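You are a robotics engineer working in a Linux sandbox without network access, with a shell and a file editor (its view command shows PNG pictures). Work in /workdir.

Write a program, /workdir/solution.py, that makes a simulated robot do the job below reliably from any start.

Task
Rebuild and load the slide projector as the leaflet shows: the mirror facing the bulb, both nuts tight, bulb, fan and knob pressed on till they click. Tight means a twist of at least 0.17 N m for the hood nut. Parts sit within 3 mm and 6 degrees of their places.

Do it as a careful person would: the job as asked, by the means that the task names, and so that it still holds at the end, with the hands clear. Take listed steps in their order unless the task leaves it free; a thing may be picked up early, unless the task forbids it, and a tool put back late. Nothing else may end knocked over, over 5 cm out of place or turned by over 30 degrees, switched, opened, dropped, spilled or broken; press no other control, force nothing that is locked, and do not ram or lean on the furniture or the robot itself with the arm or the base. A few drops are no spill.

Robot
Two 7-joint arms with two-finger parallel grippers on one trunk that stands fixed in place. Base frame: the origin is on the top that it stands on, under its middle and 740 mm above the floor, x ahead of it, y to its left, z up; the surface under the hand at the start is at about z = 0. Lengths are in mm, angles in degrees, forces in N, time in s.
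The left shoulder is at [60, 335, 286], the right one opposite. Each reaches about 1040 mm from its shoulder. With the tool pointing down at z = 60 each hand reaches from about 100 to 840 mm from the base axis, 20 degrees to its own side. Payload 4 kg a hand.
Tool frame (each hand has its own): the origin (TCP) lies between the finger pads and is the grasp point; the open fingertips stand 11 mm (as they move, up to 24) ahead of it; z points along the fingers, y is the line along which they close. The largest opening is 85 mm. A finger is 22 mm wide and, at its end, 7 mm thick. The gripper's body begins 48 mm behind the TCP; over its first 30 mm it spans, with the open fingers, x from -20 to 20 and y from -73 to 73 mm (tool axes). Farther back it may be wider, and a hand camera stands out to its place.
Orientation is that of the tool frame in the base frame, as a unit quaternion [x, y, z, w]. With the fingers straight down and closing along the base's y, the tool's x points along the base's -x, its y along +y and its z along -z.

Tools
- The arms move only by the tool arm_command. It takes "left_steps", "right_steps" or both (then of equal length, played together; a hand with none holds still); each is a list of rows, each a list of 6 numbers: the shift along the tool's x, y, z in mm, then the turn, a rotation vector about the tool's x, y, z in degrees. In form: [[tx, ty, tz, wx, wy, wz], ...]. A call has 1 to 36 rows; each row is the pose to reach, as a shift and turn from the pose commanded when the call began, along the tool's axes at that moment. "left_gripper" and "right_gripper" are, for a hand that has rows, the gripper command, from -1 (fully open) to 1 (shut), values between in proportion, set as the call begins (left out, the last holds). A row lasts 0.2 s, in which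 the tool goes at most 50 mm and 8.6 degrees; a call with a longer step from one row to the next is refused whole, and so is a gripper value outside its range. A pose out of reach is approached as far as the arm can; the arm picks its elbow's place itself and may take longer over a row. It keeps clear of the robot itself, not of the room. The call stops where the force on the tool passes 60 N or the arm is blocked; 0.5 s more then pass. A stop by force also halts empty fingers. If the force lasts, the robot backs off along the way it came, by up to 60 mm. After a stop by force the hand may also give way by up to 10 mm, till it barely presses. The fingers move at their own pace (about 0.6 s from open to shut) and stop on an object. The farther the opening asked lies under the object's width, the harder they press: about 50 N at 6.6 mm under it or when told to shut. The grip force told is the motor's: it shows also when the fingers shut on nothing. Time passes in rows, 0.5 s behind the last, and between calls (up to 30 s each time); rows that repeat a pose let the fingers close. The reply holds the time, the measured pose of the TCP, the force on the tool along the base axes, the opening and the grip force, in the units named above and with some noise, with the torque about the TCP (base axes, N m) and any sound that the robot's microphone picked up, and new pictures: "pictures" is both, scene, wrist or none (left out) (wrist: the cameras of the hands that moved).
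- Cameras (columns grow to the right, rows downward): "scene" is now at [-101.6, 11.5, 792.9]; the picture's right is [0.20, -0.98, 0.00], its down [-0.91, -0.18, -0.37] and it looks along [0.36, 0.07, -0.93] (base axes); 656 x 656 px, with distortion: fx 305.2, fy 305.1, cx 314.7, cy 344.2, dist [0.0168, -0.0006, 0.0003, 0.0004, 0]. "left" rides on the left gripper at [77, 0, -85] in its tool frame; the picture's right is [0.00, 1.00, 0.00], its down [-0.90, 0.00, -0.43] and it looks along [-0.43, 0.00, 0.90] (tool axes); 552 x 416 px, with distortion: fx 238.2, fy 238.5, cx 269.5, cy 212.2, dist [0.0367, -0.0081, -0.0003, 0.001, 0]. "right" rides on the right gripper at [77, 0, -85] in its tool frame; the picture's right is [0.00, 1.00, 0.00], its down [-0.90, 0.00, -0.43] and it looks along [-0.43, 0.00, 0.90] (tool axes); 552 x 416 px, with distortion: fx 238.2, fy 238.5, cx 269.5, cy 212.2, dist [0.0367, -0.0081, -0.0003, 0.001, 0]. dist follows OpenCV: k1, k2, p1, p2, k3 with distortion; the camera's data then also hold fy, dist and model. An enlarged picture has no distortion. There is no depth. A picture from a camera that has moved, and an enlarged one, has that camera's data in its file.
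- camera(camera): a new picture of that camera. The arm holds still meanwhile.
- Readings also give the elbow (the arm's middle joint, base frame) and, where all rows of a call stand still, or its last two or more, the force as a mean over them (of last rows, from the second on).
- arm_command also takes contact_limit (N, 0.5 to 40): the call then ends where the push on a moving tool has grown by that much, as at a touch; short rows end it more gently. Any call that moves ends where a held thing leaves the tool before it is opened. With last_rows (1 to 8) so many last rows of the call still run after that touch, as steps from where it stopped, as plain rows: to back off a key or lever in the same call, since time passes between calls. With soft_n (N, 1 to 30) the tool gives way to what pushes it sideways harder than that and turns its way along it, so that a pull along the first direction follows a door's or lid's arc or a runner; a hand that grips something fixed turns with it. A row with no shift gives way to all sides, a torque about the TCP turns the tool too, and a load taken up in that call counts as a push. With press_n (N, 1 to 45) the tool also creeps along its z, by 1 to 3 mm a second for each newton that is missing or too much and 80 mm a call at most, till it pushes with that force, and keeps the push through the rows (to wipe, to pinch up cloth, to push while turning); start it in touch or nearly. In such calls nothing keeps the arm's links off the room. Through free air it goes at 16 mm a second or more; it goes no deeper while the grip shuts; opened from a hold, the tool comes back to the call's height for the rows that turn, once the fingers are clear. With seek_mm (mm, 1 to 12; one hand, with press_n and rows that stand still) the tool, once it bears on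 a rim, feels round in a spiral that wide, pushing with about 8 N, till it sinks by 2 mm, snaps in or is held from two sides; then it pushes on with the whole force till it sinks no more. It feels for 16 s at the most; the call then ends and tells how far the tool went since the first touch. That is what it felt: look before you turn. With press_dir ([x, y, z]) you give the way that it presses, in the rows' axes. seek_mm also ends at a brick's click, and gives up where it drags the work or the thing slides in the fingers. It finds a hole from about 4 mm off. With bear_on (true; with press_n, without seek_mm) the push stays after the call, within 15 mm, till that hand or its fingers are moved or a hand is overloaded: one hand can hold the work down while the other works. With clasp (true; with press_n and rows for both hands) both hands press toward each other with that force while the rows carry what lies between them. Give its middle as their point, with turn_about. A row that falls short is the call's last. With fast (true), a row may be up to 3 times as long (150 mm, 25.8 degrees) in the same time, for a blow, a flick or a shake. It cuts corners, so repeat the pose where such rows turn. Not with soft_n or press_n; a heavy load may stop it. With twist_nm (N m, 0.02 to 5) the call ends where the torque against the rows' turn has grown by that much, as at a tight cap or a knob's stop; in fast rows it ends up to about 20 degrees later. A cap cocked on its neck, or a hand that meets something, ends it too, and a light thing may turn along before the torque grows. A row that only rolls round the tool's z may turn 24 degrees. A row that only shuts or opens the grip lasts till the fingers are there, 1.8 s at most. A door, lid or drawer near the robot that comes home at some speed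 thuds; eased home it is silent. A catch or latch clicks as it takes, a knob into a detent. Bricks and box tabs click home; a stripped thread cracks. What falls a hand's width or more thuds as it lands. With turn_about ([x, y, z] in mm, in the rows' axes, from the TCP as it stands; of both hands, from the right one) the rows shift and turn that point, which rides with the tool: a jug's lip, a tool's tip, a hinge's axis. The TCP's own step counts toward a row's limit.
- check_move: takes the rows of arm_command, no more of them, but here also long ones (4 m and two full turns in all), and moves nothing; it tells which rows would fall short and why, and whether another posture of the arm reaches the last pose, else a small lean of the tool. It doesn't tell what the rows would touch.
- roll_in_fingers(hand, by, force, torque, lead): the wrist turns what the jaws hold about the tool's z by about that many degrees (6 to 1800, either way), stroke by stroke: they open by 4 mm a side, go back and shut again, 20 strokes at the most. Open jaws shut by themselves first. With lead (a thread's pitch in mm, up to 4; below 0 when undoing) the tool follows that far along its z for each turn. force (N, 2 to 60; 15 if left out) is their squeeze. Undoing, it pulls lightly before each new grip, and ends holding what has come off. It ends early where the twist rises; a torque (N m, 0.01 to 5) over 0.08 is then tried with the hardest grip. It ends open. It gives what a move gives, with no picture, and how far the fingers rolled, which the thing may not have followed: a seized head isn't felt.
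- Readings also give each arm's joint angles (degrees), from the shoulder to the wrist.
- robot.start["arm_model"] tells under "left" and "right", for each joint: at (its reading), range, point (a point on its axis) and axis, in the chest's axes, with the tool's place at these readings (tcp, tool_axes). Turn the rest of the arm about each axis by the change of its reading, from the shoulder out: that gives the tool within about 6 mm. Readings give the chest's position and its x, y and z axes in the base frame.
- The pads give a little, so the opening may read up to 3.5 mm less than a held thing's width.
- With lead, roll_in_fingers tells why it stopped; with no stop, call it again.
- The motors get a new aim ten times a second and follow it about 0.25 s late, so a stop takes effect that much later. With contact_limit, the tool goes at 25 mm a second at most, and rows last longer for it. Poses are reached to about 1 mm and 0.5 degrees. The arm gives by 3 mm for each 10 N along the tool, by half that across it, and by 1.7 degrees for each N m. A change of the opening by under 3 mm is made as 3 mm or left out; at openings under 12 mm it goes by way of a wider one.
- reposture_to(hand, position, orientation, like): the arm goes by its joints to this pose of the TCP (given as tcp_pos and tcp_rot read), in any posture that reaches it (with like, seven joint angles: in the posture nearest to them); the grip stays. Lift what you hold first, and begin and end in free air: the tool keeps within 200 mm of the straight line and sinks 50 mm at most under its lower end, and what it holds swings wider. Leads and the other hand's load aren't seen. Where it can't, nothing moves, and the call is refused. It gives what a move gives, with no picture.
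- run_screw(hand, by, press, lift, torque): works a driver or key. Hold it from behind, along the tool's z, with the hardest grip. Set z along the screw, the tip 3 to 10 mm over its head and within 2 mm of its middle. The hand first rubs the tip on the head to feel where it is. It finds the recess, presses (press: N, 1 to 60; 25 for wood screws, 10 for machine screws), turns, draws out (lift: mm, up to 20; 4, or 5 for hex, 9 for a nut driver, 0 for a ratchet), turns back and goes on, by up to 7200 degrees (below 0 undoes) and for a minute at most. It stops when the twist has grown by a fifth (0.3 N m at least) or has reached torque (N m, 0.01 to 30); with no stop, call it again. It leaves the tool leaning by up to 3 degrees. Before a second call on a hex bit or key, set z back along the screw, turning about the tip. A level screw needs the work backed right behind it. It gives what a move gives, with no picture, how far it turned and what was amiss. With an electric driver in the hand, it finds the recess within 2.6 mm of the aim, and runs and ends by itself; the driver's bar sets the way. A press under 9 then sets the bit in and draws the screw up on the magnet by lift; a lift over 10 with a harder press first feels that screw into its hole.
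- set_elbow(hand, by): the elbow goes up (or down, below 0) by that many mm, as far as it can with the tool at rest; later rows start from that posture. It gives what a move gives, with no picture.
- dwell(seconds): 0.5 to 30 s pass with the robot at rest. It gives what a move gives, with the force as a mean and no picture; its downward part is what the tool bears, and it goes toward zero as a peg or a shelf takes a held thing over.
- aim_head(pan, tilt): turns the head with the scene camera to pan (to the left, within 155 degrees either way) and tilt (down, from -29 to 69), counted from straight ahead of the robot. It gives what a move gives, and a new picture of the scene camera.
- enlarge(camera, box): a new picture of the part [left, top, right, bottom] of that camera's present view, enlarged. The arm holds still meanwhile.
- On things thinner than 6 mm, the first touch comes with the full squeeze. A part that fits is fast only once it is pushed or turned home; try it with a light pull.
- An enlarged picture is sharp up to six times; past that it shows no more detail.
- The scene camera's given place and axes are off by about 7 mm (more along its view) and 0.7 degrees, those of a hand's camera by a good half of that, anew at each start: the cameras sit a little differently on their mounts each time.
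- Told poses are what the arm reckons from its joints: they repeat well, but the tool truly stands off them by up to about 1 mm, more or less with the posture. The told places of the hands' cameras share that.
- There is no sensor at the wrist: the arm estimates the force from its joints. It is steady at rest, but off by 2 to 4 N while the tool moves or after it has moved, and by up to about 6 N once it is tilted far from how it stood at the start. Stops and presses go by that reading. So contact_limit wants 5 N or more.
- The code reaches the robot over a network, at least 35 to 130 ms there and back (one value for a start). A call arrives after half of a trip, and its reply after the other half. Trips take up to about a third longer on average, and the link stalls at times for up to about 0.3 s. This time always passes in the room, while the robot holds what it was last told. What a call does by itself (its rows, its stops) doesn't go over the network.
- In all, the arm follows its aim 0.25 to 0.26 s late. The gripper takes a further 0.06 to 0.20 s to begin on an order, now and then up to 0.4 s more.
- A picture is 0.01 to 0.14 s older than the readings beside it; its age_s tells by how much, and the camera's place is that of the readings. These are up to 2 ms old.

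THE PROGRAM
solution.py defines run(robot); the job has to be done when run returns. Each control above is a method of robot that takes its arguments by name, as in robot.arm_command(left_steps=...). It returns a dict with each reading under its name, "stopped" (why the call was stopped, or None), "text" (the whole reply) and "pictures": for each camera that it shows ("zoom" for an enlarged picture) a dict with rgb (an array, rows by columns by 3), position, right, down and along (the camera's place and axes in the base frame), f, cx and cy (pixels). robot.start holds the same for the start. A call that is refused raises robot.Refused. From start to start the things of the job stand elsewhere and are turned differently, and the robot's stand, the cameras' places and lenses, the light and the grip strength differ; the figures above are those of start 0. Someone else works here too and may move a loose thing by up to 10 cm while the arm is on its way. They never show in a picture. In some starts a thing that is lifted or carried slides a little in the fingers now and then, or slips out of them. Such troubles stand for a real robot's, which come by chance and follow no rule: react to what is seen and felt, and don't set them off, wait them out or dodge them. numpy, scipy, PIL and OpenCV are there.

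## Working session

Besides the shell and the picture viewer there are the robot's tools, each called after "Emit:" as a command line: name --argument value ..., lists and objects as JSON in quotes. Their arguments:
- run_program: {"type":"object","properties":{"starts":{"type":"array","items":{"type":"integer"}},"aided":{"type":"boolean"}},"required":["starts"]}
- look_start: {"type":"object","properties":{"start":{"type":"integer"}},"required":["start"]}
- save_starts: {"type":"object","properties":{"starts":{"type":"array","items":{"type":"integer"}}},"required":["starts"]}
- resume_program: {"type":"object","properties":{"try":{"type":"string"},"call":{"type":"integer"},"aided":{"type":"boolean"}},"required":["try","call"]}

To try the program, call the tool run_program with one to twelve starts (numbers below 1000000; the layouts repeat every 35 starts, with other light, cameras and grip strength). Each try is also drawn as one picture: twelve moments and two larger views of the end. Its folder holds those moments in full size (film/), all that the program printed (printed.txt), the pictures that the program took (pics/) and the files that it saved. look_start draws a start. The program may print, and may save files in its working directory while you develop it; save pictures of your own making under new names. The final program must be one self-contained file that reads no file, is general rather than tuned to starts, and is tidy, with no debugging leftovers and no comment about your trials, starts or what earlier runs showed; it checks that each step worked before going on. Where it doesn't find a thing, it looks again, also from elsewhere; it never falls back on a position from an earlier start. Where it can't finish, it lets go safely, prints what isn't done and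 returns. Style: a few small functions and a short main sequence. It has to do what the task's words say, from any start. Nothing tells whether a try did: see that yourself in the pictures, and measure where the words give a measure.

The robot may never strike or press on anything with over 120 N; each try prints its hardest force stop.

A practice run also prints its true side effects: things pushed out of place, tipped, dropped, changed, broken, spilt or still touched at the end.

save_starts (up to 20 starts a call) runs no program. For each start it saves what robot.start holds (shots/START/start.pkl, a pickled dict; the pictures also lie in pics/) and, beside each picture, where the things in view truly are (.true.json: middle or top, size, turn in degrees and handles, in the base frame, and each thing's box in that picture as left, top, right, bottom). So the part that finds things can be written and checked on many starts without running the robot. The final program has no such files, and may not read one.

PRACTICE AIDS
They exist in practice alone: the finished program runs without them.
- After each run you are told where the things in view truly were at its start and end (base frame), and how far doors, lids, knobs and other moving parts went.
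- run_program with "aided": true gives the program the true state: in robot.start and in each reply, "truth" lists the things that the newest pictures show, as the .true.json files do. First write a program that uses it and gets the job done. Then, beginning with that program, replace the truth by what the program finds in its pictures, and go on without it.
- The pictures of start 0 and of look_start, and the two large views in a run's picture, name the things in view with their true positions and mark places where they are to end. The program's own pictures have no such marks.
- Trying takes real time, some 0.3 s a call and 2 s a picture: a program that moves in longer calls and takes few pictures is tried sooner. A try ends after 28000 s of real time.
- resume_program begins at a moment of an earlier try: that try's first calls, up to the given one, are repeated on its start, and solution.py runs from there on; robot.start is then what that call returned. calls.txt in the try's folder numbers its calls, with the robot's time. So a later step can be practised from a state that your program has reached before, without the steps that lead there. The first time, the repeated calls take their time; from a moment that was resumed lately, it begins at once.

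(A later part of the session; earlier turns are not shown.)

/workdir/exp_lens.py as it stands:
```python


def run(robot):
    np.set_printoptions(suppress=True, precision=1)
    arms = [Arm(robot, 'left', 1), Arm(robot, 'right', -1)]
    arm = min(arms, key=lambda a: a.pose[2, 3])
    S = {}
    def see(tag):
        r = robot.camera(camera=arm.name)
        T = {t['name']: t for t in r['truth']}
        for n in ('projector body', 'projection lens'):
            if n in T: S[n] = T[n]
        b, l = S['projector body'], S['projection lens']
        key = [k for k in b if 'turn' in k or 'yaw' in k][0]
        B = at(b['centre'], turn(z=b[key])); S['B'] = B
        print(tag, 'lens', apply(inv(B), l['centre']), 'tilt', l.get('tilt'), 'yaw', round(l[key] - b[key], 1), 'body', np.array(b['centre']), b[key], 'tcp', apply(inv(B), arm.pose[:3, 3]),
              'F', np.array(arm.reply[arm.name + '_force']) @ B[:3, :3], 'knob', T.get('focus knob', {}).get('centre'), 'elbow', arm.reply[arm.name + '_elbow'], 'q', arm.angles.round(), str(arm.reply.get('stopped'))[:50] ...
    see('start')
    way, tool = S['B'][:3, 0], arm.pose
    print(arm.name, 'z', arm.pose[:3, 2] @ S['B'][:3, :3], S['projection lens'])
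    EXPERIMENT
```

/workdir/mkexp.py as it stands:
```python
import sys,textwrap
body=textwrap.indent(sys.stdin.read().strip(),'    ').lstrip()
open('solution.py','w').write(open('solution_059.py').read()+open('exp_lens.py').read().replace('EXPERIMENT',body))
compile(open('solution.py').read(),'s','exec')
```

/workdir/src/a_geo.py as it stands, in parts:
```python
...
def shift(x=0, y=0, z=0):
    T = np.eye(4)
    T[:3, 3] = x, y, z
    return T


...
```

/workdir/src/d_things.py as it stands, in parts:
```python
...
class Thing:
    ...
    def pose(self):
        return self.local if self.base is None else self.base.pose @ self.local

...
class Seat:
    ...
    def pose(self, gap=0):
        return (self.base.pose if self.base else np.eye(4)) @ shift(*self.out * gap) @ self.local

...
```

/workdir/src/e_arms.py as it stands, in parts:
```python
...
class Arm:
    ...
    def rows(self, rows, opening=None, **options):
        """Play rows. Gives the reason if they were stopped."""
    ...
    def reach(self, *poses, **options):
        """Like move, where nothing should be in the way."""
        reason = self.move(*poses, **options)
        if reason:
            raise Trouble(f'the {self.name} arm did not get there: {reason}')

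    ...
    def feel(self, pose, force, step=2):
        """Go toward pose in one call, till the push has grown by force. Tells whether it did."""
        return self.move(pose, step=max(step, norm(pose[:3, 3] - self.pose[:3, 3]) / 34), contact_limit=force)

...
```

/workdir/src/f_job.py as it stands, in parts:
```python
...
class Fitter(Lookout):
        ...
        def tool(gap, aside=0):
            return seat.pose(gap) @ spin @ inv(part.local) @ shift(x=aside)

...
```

View /workdir/tmp/m.jpg

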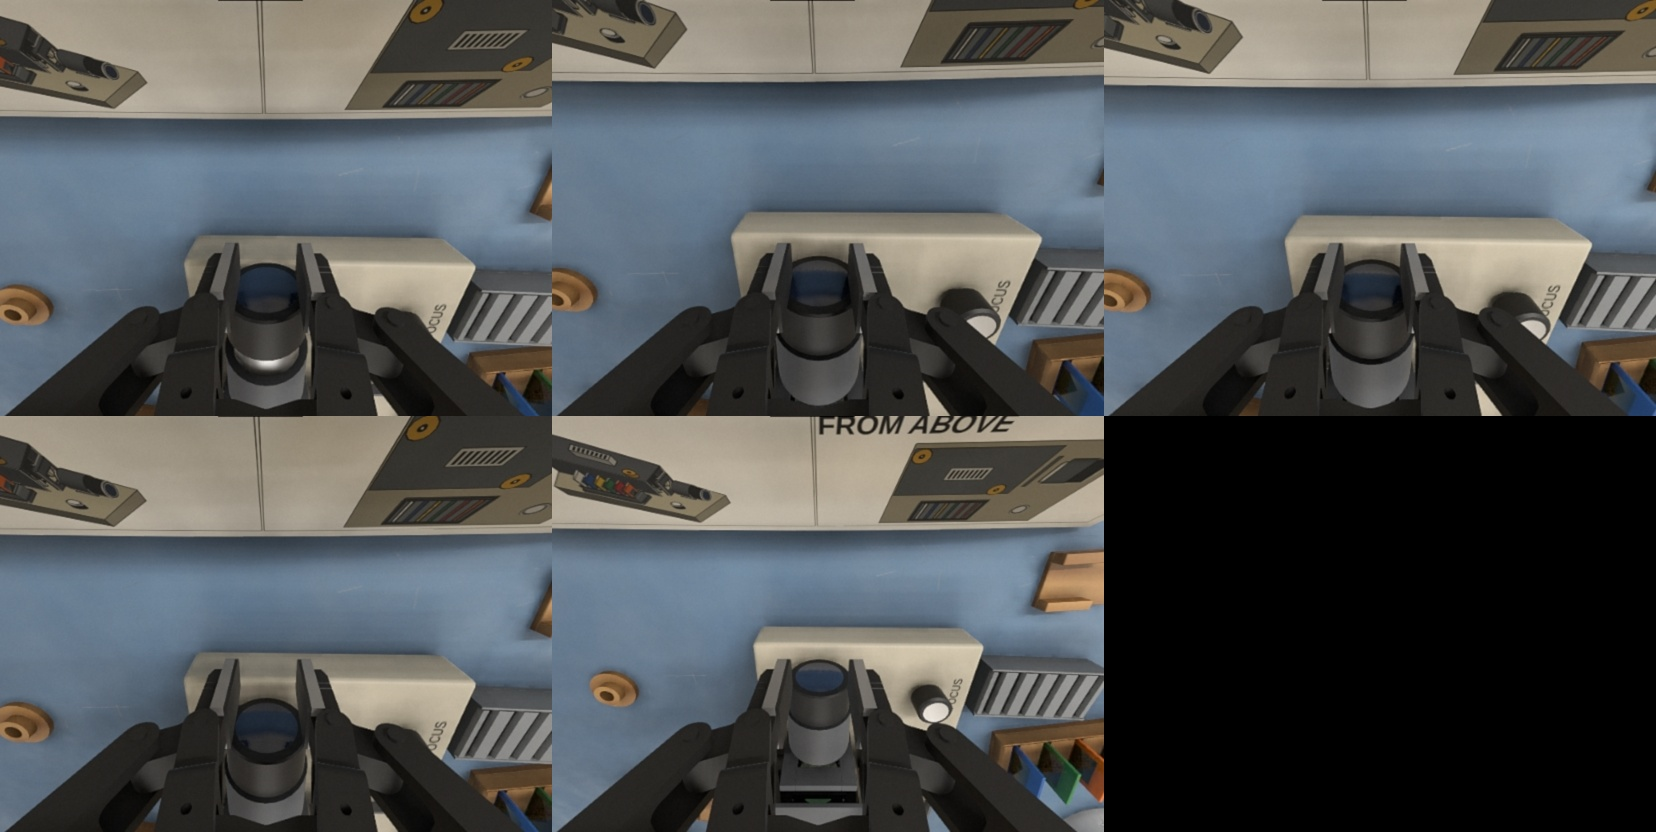

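```bash
cd /workdir && python3 mkexp.py <<'EOF'
arm.feel(shift(*way * -40) @ tool, 9, 1); print(arm.reply['t'], arm.pose[:3, 3], (arm.pose[:3, :3].T @ tool[:3, :3]).round(3).ravel())
arm.reach(tool, step=4); print(arm.reply['t'], arm.pose[:3, 3], arm.reply['text'][-150:]); see('back')
arm.reach(shift(z=45) @ tool, step=8); see('up')
EOF
```

```text
(no output)
```

Emit:
resume_program --try "059_start365" --call 346 --aided true

```text
start 365: the program ran to its end; ended at 1214 s after 6 calls; force stops 0; side effects: none; picture: runs/064_start365/film.png
truly, at the start (base frame, mm): projector body middle [267.0, 29.0, 58.0], turned -4.0 degrees; red-framed mirror middle [168.0, 237.0, 29.0], turned -108.0 degrees; condenser lens middle [190.0, 306.0, 29.0], turned -108.0 degrees; green heat filter middle [179.0, 272.0, 29.0], turned -108.0 degrees; condenser lens middle [157.0, 203.0, 29.0], turned -108.0 degrees; lamp hood middle [555.0, 420.0, 40.0], turned -140.0 degrees; projection lens middle [557.0, -232.0, 23.0], turned 29.0 degrees; slide magazine middle [343.0, -150.0, 13.0], turned 85.0 degrees; white photo slide middle [253.0, -252.0, 31.0], turned -83.0 degrees; blue photo slide middle [241.0, -157.0, 31.0], turned -83.0 degrees; yellow photo slide middle [261.0, -316.0, 31.0], turned -83.0 degrees; green photo slide middle [245.0, -189.0, 31.0], turned -83.0 degrees; red photo slide middle [257.0, -284.0, 31.0], turned -83.0 degrees; orange photo slide middle [249.0, -221.0, 31.0], turned -83.0 degrees; projector bulb middle [329.0, 218.0, 9.0], turned -127.0 degrees; orange fan middle [260.0, 435.0, 16.0], turned 147.0 degrees
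truly, at the end (base frame, mm): projector body middle [266.0, 26.0, 58.0], turned -5.0 degrees; condenser lens middle [297.0, 63.0, 63.0], turned 175.0 degrees; green heat filter middle [273.0, 66.0, 63.0], turned -4.0 degrees; lamp hood middle [218.0, 69.0, 80.0], turned -5.0 degrees; projection lens middle [370.0, 58.0, 64.0], turned -5.0 degrees; slide magazine middle [343.0, -150.0, 13.0], turned 85.0 degrees; white photo slide middle [253.0, -252.0, 31.0], turned -83.0 degrees; blue photo slide middle [241.0, -157.0, 31.0], turned -83.0 degrees; yellow photo slide middle [261.0, -316.0, 31.0], turned -83.0 degrees; green photo slide middle [245.0, -189.0, 31.0], turned -83.0 degrees; red photo slide middle [257.0, -284.0, 31.0], turned -83.0 degrees; orange photo slide middle [249.0, -221.0, 31.0], turned -83.0 degrees; focus knob middle [361.0, -37.0, 53.0], turned 69.0 degrees; hood nut middle [282.0, 28.0, 109.0], turned 35.0 degrees; hood nut middle [138.0, 110.0, 109.0], turned 118.0 degrees; leaflet middle [598.0, 53.0, 133.0], turned -93.0 degrees
start lens [116.5  40.2   6. ] tilt 15 yaw 1.0 body [266.  29.  58.] -4.0 tcp [168.3  41.   24.4] F [0.8 0.6 0.4] knob [363.0, -32.0, 53.0] elbow [284.2, -136.0, 585.0] q [ 42.  45.  -6.  83.   6.  52. -53.] None
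right z [-0. -0. -1.] {'name': 'projection lens', 'centre': [385.0, 61.0, 64.0], 'size': [70.0, 47.0, 47.0], 'yaw': -3.0, 'tilt': 15, 'foot_top_z': [34.0, 94.0]}
1209.8 [415.8  59.1  82.3] [ 1.  0. -0. -0.  1.  0.  0. -0.  1.]
1211.7 [436.1  58.8  82.1] 's z of: [170.0, -270.0]
chest position: [0.1, 0.1, 286.0]
chest axes: [[1.0, 0.0, 0.0], [0.0, 1.0, 0.0], [0.0, 0.0, 1.0]]
head pan, tilt: [4.3, 62.4]
back lens [100.8  40.9   6. ] tilt 11 yaw 0.0 body [266.  26.  58.] -5.0 tcp [166.6  47.5  24.1] F [-1.4  1.5 -0.3] knob [361.0, -37.0, 53.0] elbow [285.0, -136.2, 583.9] q [ 42.  45.  -6.  83.   5.  53. -52.] None
up lens [100.8  40.9   6. ] tilt 11 yaw 0.0 body [266.  26.  58.] -5.0 tcp [168.   46.9  69.8] F [-1.   0.2 -1. ] knob [361.0, -37.0, 53.0] elbow [268.8, -149.0, 602.8] q [ 42.  41.  -6.  81.   5.  58. -52.] None
```

```bash
cd /workdir && python3 mkexp.py <<'EOF'
arm.feel(shift(*way * -40) @ tool, 9, 1); print(arm.reply['t'], arm.pose[:3, 3])
arm.rows([np.zeros(6)] * 3); print(arm.reply['t'], arm.pose[:3, 3])
arm.reach(tool, step=4); print(arm.reply['t'], arm.pose[:3, 3]); see('back')
arm.reach(shift(z=45) @ tool, step=8); see('up')
EOF
```

```text
(no output)
```

Emit:
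resume_program --try "059_start365" --call 346 --aided true

```text
start 365: the program ran to its end; ended at 1215 s after 7 calls; force stops 0; side effects: none; picture: runs/065_start365/film.png
truly, at the start (base frame, mm): projector body middle [267.0, 29.0, 58.0], turned -4.0 degrees; red-framed mirror middle [168.0, 237.0, 29.0], turned -108.0 degrees; condenser lens middle [190.0, 306.0, 29.0], turned -108.0 degrees; green heat filter middle [179.0, 272.0, 29.0], turned -108.0 degrees; condenser lens middle [157.0, 203.0, 29.0], turned -108.0 degrees; lamp hood middle [555.0, 420.0, 40.0], turned -140.0 degrees; projection lens middle [557.0, -232.0, 23.0], turned 29.0 degrees; slide magazine middle [343.0, -150.0, 13.0], turned 85.0 degrees; white photo slide middle [253.0, -252.0, 31.0], turned -83.0 degrees; blue photo slide middle [241.0, -157.0, 31.0], turned -83.0 degrees; yellow photo slide middle [261.0, -316.0, 31.0], turned -83.0 degrees; green photo slide middle [245.0, -189.0, 31.0], turned -83.0 degrees; red photo slide middle [257.0, -284.0, 31.0], turned -83.0 degrees; orange photo slide middle [249.0, -221.0, 31.0], turned -83.0 degrees; projector bulb middle [329.0, 218.0, 9.0], turned -127.0 degrees; orange fan middle [260.0, 435.0, 16.0], turned 147.0 degrees
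truly, at the end (base frame, mm): projector body middle [266.0, 29.0, 58.0], turned -4.0 degrees; condenser lens middle [297.0, 66.0, 63.0], turned 177.0 degrees; green heat filter middle [273.0, 68.0, 63.0], turned -3.0 degrees; lamp hood middle [218.0, 71.0, 80.0], turned -4.0 degrees; projection lens middle [370.0, 62.0, 64.0], turned -4.0 degrees; slide magazine middle [343.0, -150.0, 13.0], turned 85.0 degrees; white photo slide middle [253.0, -252.0, 31.0], turned -83.0 degrees; blue photo slide middle [241.0, -157.0, 31.0], turned -83.0 degrees; yellow photo slide middle [261.0, -316.0, 31.0], turned -83.0 degrees; green photo slide middle [245.0, -189.0, 31.0], turned -83.0 degrees; red photo slide middle [257.0, -284.0, 31.0], turned -83.0 degrees; orange photo slide middle [249.0, -221.0, 31.0], turned -83.0 degrees; focus knob middle [363.0, -32.0, 53.0], turned 70.0 degrees; hood nut middle [283.0, 31.0, 109.0], turned 36.0 degrees; hood nut middle [137.0, 111.0, 109.0], turned 119.0 degrees; leaflet middle [598.0, 53.0, 133.0], turned -93.0 degrees
start lens [116.5  40.2   6. ] tilt 15 yaw 1.0 body [266.  29.  58.] -4.0 tcp [168.3  41.   24.4] F [0.8 0.6 0.4] knob [363.0, -32.0, 53.0] elbow [284.2, -136.0, 585.0] q [ 42.  45.  -6.  83.   6.  52. -53.] None
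right z [-0. -0. -1.] {'name': 'projection lens', 'centre': [385.0, 61.0, 64.0], 'size': [70.0, 47.0, 47.0], 'yaw': -3.0, 'tilt': 15, 'foot_top_z': [34.0, 94.0]}
1209.8 [415.8  59.1  82.3]
1210.9 [415.9  59.4  82.3]
1212.9 [435.9  57.6  82.2]
back lens [101.4  40.2   6. ] tilt 23 yaw 0.0 body [266.  29.  58.] -4.0 tcp [167.5  40.4  24.2] F [ 0.4  0.1 -0.7] knob [363.0, -32.0, 53.0] elbow [284.0, -136.0, 584.9] q [ 42.  45.  -6.  84.   5.  52. -53.] None
up lens [101.4  40.2   6. ] tilt 23 yaw 0.0 body [266.  29.  58.] -4.0 tcp [168.6  41.2  69.7] F [-0.5  0.5 -0.4] knob [363.0, -32.0, 53.0] elbow [268.9, -148.0, 602.1] q [ 42.  41.  -6.  81.   5.  59. -52.] None
```

```bash
cd /workdir && cp solution_059.py solution.py
```

```text
(no output)
```

```bash
cd /workdir; sed -n '1,148p' src/c_vision.py | grep -v '#dev$' | sed -n '18,148p'; sed -n '/^def likeness/,$p' src/c_vision.py | head -60; cat devv.py | head -40; grep -n "def accept" -A16 src/d_things.py | cut -d- -f2-
```

```text
def paint_numbers(paints):
    return np.array([list(PAINTS).index(paint) for paint in paints], int)


def tones(rgb):
    """Brightness, warmth and greenness of colours."""
    return np.log(rgb + 6) @ np.float32([[1 / 3, 1, -.5], [1 / 3, 0, 1], [1 / 3, -1, -.5]])


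def mat_tone(pictures):
    """The tone of the mat, the bluest thing in pictures of the table."""
    seen = np.vstack([tones(picture.rgb[::8, ::8]).reshape(-1, 3) for picture in pictures])
    return np.median(seen[seen[:, 1] < np.percentile(seen[:, 1], 35)], 0)


class Picture:
    """An enlarged picture of a hand camera, with the state of the hand that carried it."""

    def __init__(self, data, arm):
        self.arm, self.f, self.centre = arm, data['f'], np.array([data['cx'], data['cy']])
        self.rgb = cv2.GaussianBlur(data['rgb'].astype(np.float32), (0, 0), .8)
        axes = np.eye(4)
        axes[:3, :3] = Rotation.from_matrix(np.transpose([data['right'], data['down'], data['along']])).as_matrix()
        self.tool = at(arm.pose[:3, 3], axes @ inv(CAMERA))
        self.fingers = union(block(*box, 'any') for box in hand_boxes(arm.opening)[[0, 1, 2, 4, 5, 6]] + [-1, 1] * 3)
        self.expect([])

    @property
    def view(self):
        """From the base frame to the camera's."""
        return inv(self.tool @ self.arm.eye)

    @cached_property
    def fits(self):
        """How well each paint fits each pixel, from 0 to 255."""
        seen = tones(self.rgb) - self.arm.mat
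        seen[..., 0] = np.maximum(seen[..., 0], -1.3)
        fits = {name: np.uint8(255 * np.exp(-np.square((seen - paint[::2]) / paint[1::2]) @ np.float32([.3] * 3)))
                for name, paint in zip(PAINTS, np.float32(list(PAINTS.values())))}
        fits['brass'], fits['shine'] = np.maximum(fits['brass'], fits['glare'] // 5 * 4), 255 - fits['dull']
        return np.array(list(fits.values()))

    def fit(self, paints):
        return self.fits[paint_numbers(paints)].max(0) / np.float32(255)

    def explained(self, row, column, paint=None):
        """How well a paint, else the expected one, fits at these pixels, from 0 to 1."""
        return self.fits[self.paint[row, column] if paint is None else paint, row, column] / np.float32(255)

    def surprise(self, paints, size):
        """How much better than what was expected these paints fit in a spot of some size round each pixel."""
        better = np.maximum(self.fit(paints) - self.explained(*np.indices(self.paint.shape, sparse=True)), 0)
        blur = size * self.f / inv(self.view)[2, 3] / 4
        return cv2.GaussianBlur(better, (0, 0), blur) - cv2.GaussianBlur(better, (0, 0), 2.5 * blur) / 2

    def pixels(self, points):
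        return points[..., :2] / np.maximum(points[..., 2:], 1) * self.f + self.centre

    def inside(self, pixels):
        height, width = self.rgb.shape[:2]
        return (pixels[..., 0] > 2) & (pixels[..., 1] > 2) & (pixels[..., 0] < width - 3) & (pixels[..., 1] < height - 3)

    def lookup(self, points):
        """The rows and columns of points in the camera's frame, and whether they are in free sight."""
        pixels = self.pixels(points)
        inside = self.inside(pixels)
        column, row = np.moveaxis((pixels * inside[..., None] + .5).astype(int), -1, 0)
        return row, column, inside & (points[..., 2] < self.depth[row, column] + 2)

    def expect(self, shapes):
        """Draw the depth and the paint that the fingers and these shapes in the base frame should show."""
        size = np.array(self.rgb.shape[1::-1])
        self.depth, self.paint = np.full(size[::-1], 1e4, np.float32), np.zeros(size[::-1], np.uint8)
        seen = union([self.fingers.moved(self.tool), *shapes]).moved(self.view)
        corners, distance = self.pixels(seen.quads), (seen.normals * seen.quads[:, 0]).sum(1)
        low, high = np.clip(corners.min(1), 0, size).astype(int), np.clip(corners.max(1) + 2, 0, size).astype(int)
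        for i in np.flatnonzero((distance < -.1) & (high > low).all(1) & (seen.quads[..., 2].min(1) > 5)):
            area = np.s_[low[i, 1]:high[i, 1], low[i, 0]:high[i, 0]]
            row, column = np.ogrid[area]
            slope = seen.normals[i] @ [[1, 0, -self.centre[0]], [0, 1, -self.centre[1]], [0, 0, self.f]]
            depth = distance[i] * self.f / np.minimum(slope[0] * column + slope[1] * row + slope[2], -1e-6)
            mask = cv2.fillConvexPoly(np.zeros(depth.shape, np.uint8), np.int32((corners[i] - low[i]) * 16), 1, shift=4)
            mask = (mask > 0) & (depth < self.depth[area])
            self.depth[area][mask], self.paint[area][mask] = depth[mask], list(PAINTS).index(seen.paints[i])


def hidden(points, shape):
    """Which points the shape hides from a camera at the origin."""
    depth = (shape.normals * shape.quads[:, 0]).sum(1)
    quads, normals, depth = shape.quads[depth < 0], shape.normals[depth < 0], depth[depth < 0]
    behind = (1 - depth / np.minimum(points @ normals.T, -1e-9)) * norm(points, axis=1)[:, None] > .4
    for i in range(4):
        behind &= points @ np.cross(quads[:, i], quads[:, i - 3]).T <= 1e-7
    return behind.any(1)


def outline(picture, shape, T):
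    """Points on the edges of shape that show when it is at T in the camera's frame, and the normals there."""
    seen = shape.moved(T)
    facing = -(seen.sides * seen.edges[:, :1]).sum(2) / norm(seen.edges[:, :1], axis=2)
    shows = (facing.prod(1) < 0) | shape.marked & (facing.min(1) > .06)
    edges = seen.edges[shows & (seen.edges[:, :, 2].min(1) > 20)]
    ends = picture.pixels(edges)
    run = ends[:, 1] - ends[:, 0]
    length = np.r_[0, np.cumsum(norm(run, axis=1))]
    marks = np.arange(2, length[-1], 5)
    edge = np.searchsorted(length, marks) - 1
    share = ((marks - length[edge]) / np.diff(length)[edge])[:, None]
    points = edges[edge, 0] * (1 - share) + edges[edge, 1] * share
    keep = np.flatnonzero(picture.lookup(points)[2])
    keep = keep[~hidden(points[keep], seen)]
    run = run[edge[keep]]
    return apply(inv(T), points[keep]), run[:, ::-1] * [1, -1] / norm(run, axis=1, keepdims=True)


def nearest_edges(picture, pixels, across, reach):
    """How far across from each pixel the picture has an edge, and how clear that edge is."""
    steps = np.arange(-reach - 1.5, reach + 1.6, .5)
    line = pixels[:, None] + across[:, None] * steps[:, None]
    along = across[:, None, ::-1] * [1.5, -1.5]
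    colours = sum(cv2.remap(picture.rgb, (line + k * along).astype(np.float32), None, cv2.INTER_LINEAR,
                            borderMode=cv2.BORDER_REPLICATE) for k in (-1, 0, 1)) / 3
    slope = norm(colours[:, 4:] - colours[:, :-4], axis=2)
    before, here, after = slope[:, :-2], slope[:, 1:-1], slope[:, 2:]
    merit = (here > before) * (here >= after) * np.sqrt(here) * np.exp(-(steps[3:-3] / reach) ** 2)
    best = np.arange(len(pixels)), merit.argmax(1)
    offset = steps[3:-3][best[1]] + .25 * (before - after)[best] / np.minimum((before - 2 * here + after)[best], -1e-6)
    return offset, np.clip((here[best] - 5) / 12, 0, 1) * (merit[best] > 0)


def likeness(shape, poses, pictures, count, exact=False):
    """For each pose, how much better the shape there explains the pictures' colours than what was expected."""
    points, normals, paints = shape.scatter(count)
    points, normals, paints = (a[paints != 'any'] for a in (np.float32(points), np.float32(normals), paints))
    paints = paint_numbers(paints)
    gain, weight = np.zeros((2, len(poses)))
    for picture in pictures:
        T = np.float32(picture.view @ poses)
        near = np.flatnonzero(picture.inside(picture.pixels(T[:, :3, :3] @ points.mean(0) + T[:, :3, 3])) | (len(T) < 999))
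        R = T[near, :3, :3].transpose(0, 2, 1)
        seen = points @ R + T[near, None, :3, 3]
        row, column, free = picture.lookup(seen)
        if exact:
            free &= [~hidden(S, shape.moved(U)) for S, U in zip(seen, T)]
        facing = np.maximum(-(normals @ R * seen).sum(2) / np.maximum(seen[..., 2], 1), 0) * free
        better = (picture.explained(row, column, paints) - picture.explained(row, column)) * (picture.paint[row, column] > 0)
        gain[near] += (facing * better).sum(1)
        weight[near] += facing.sum(1)
    return gain / (weight + .05 * len(points) * min(len(pictures), 3))


def spill(shape, poses, pictures):
    """For each pose, how much of what lies just outside the shape's outline is not as expected."""
    compass = np.array([(np.cos(a), np.sin(a)) for a in np.arange(.1, 6.3, np.pi / 6)])
    odd, total = np.zeros((2, len(poses)))
    for picture in pictures:
        T = picture.view @ poses
        seen = shape.corners @ T[:, :3, :3].transpose(0, 2, 1) + T[:, None, :3, 3]
        rim = np.take_along_axis(seen, (picture.pixels(seen) @ compass.T).argmax(1)[..., None], 1)
        row, column, free = picture.lookup(rim + np.c_[compass * 4, [0] * len(compass)])
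        odd += (free * (1 - picture.explained(row, column))).sum(1)
        total += free.sum(1)
    return (odd + 1) / (total + 2)


def jitter(poses, middle, spread):
    """The poses, shifted and turned at random about the shape's middle along the base's axes."""
    steps = RANDOM.normal(size=(len(poses), 6)) * spread
    R = Rotation.from_rotvec(steps[:, 3:], degrees=True).as_matrix() @ poses[:, :3, :3]
    poses = poses.copy()
    poses[:, :3, 3] += steps[:, :3] + (poses[:, :3, :3] - R) @ middle
    poses[:, :3, :3] = R
    return poses


def distinct(poses, rating, middle, gap, count):
    """The best poses, leaving out near copies of better ones."""
    places, best, left = poses[:, :3, :3] @ middle + poses[:, :3, 3], [], np.argsort(-rating)
    while len(left) and len(best) < count:
        best.append(left[0])
        turned = norm(poses[left, :3, :3] - poses[left[0], :3, :3], axis=(1, 2)) > 1
        left = left[turned | (norm(places[left] - places[left[0]], axis=1) > gap)]
    return poses[best]


def search(shape, seeds, pictures, spread):
    """The likeliest few poses of shape, bred from the seeds by steps of about spread."""
    middle = shape.corners.mean(0)
    for count, keep in ((16, 15000), (80, 900)):
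        if len(seeds) > keep:
import pickle,sys,time,glob
sys.path.insert(0,'/workdir')
np=__import__('numpy'); np.set_printoptions(suppress=True,precision=2,linewidth=200)
HOOKS={}
def log(*a,**k):
    if a[0] in HOOKS: HOOKS[a[0]](*a[1:],**k)
def truth(*a): pass
for f in sorted(glob.glob('/workdir/src/[a-f]_*.py')): exec(compile(open(f).read(),f,'exec'))
from mont import mont
CAMERA = shift(77, 0, -85) @ turn(y=-25.55) @ turn(z=90)
class FakeArm:
    def __init__(s,h): s.hand=h; s.eye=CAMERA.copy(); s.opening=85
def load(s):
    V,tr=pickle.load(open(f'/workdir/runs/01{0 if s<2 else 1}_start{s}/views.pkl','rb'))
    arms={h:FakeArm(h) for h in ('left','right')}; P=[]; truth={}
    for v in V:
        for t in v[5] or []: truth[(t['name'],tuple(t['centre']))]=t
        if v[1]=='scene': continue
        A=arms[v[1]]; A.pose=v[2]; p=Picture(v[4],A); p.name=v[0]; p.raw=v[4]; P.append(p)
    for A in arms.values(): A.mat=mat_tone([p for p in P if p.arm is A and p.name=='survey'])
    for t in tr['start']: truth[(t['name'],tuple(t['centre']))]=t
    return arms,P,list(truth.values())
def draw(p,items,scale=1):
    im=cv2.resize(p.raw['rgb'][...,::-1],None,fx=scale,fy=scale,interpolation=cv2.INTER_CUBIC)
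    for shape,T in items:
        if T is None: continue
        pts,_=outline(p,shape,p.view@T)
        for q in (p.pixels(apply(p.view@T,pts))+.5)*scale-.5: cv2.circle(im,(int(q[0]*16),int(q[1]*16)),8,(0,255,0),-1,cv2.LINE_AA,4)
    return im
def dbg(f):
    d=pickle.load(open(f,'rb')); A=FakeArm('x'); A.eye,A.mat,A.opening,A.pose=d['eye'],d['mat'],d['opening'],d['tool']
    p=Picture(d['data'],A); p.raw=d['data']; W=Table(); st=d['state']
    by={x.name:x for x in (*W.loose,*W.optics,*W.slides)}
    for h,v in st['arms'].items(): by[h]=FakeArm(h); by[h].pose=v[2]
    for n,(b,l) in st['things'].items(): by[n].base,by[n].local=by.get(b),l
    W.low,W.high=st['low'],st['high']; W.mat=union(patch(25, 25, 'mat').moved(shift(*corner + [25, 25, -1])) for corner in grid(W.low - 10, W.high - 20, 50).reshape(-1, 3))
    return p,W,d['pose'],by
def world(st):
    W=Table(); by={x.name:x for x in (*W.loose,*W.optics,*W.slides)}
    for h,v in st['arms'].items(): by[h]=FakeArm(h); by[h].eye,by[h].mat,by[h].pose=v
331:    def accept(self, thing, merit, pose, pictures, least=.75, trust=TRUST):
        """Note a match if it is good enough, and tell whether it is."""
        log('match', thing.name, merit, pose)  #dev
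        if merit > least:
            fresh = thing.local is None
            self.settle(thing, pose, pictures, trust)
            if fresh and thing in self.racks:
                self.sort_plates(thing, pictures)
        return merit > least


def best(matches):
    return max(matches, key=lambda match: match[0])


def level(shape, pose, pictures, rise=1):
    """Fit a shape's edges from a pose that is nearly right, untilted and within rise of its height. Gives the share and the pose."""
```

```bash
cd /workdir && sed -n '/^def level/,$p' src/c_vision.py | grep -v '#dev$'; sed -n '40,70p' devv.py; ls runs/049_start241/dbg | grep review; sed -n '/^FITTINGS/,/^LENS/p' src/b_shapes.py | head -30; grep -n "self.body = \|self.body," src/d_things.py | cut -c1-200
```

```text
    for h,v in st['arms'].items(): by[h]=FakeArm(h); by[h].eye,by[h].mat,by[h].pose=v
    for n,(b,l) in st['things'].items(): by[n].base,by[n].local=by.get(b),(l@ALONG_X if n=='lens' and l is not None and 'v2' not in st else l)
    W.low,W.high=st['low'],st['high']; W.mat=union(patch(25, 25, 'mat').moved(shift(*corner + [25, 25, -1])) for corner in grid(W.low - 10, W.high - 20, 50).reshape(-1, 3))
    return W,by
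def drop(f):
    d=pickle.load(open(f,'rb')); W,by=world(d['state']); P=[]
    for data,tool,h,op in d['pics']:
        A=by[h]; A.pose,A.opening=tool,op; p=Picture(data,A); p.raw=data; P.append(p)
    return P,W,by,d
024_review_.jpg
024_review_.pkl
043_review_.jpg
043_review_.pkl
117_review_.jpg
117_review_.pkl
119_review_.jpg
119_review_.pkl
FITTINGS = union([
    SHAFT.moved(shift(*FAN_SHAFT)), SHAFT.moved(shift(*KNOB_SHAFT)),
    lathe([(11, 40), (11, 48), (6.25, 48), (6.25, 40), (0, 40)], 'white white any any').moved(shift(*SOCKET)),
    *(POSTS.moved(shift(x, AXIS)) for x in OPTIC_SLOTS),
    *(lathe([(2.8, 40), (2.8, 114), (2, 115), (0, 115)], 'steel', 16).moved(shift(*stud)) for stud in STUDS),
    block(49, 55, 10, 22, 40, 94, 'grey'), block(49, 55, 58, 70, 40, 94, 'grey'),
    block(49, 55, 22, 58, 79, 94, 'grey'), block(49, 55, 22, 58, 40, 51, 'grey'),
    lathe([(20.45, 73.1), (25.2, 73.1), (25.2, 109.2), (20.45, 109.2), (20.45, 73.1)], 'grey').moved(shift(0, AXIS, 65) @ ALONG_X),
    slab(59.8, 33.2, [(0, 40), (0, 48), (2.5, 48), (4, 46.5), (4, 40)], 'grey').moved(shift(*FRAME))])

FAN = lathe([(0, 0), (22, 0), (22, 3), (8, 3), (8, 31), (7, 32), (0, 32)], 'orange') + union(
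    block(8, 21.5, -.7, .7, 3, 15, 'orange').moved(turn(z=45 * i)) for i in range(8))
BULB = lathe([(0, 0), (4, 0), (6, 2), (6, 14), (9, 18), (9, 42), (7, 46), (0, 46)], 'steel steel steel cream cream cream cream')
KNOB = lathe([(0, 0), (14, 0), (14, 16.5), (12.5, 18), (10, 18), (0, 18)], 'black black black black steel')
NUT = lathe([(3.3, 0), (7, 0), (7, 4), (12.3, 4), (12.3, 14), (3.3, 14), (3.3, 0)], 'brass brass brass brass brass any')
LENS = lathe([(0, -35), (18.5, -35), (20, -33.5), (20, 9), (23.45, 9), (23.45, 34), (22.45, 35), (17.8, 35), (0, 35)],
156:        self.body = Thing('body', BASE + FITTINGS)
175:        self.loose = [self.body, self.leaflet, self.hood, *self.racks, self.magazine, Thing('cradle', CRADLE),
```

```bash
cd /workdir && ls src && wc -l src/* && cat src/d_things.py
```

```text
__pycache__
a_geo.py
b_shapes.py
c_vision.py
d_things.py
e_arms.py
f_job.py
g_main.py
z_dev.py
      0 src/__pycache__
    100 src/a_geo.py
    217 src/b_shapes.py
    266 src/c_vision.py
    362 src/d_things.py
    170 src/e_arms.py
    474 src/f_job.py
     27 src/g_main.py
     99 src/z_dev.py
   1715 totalwc: src/__pycache__: Is a directory
```

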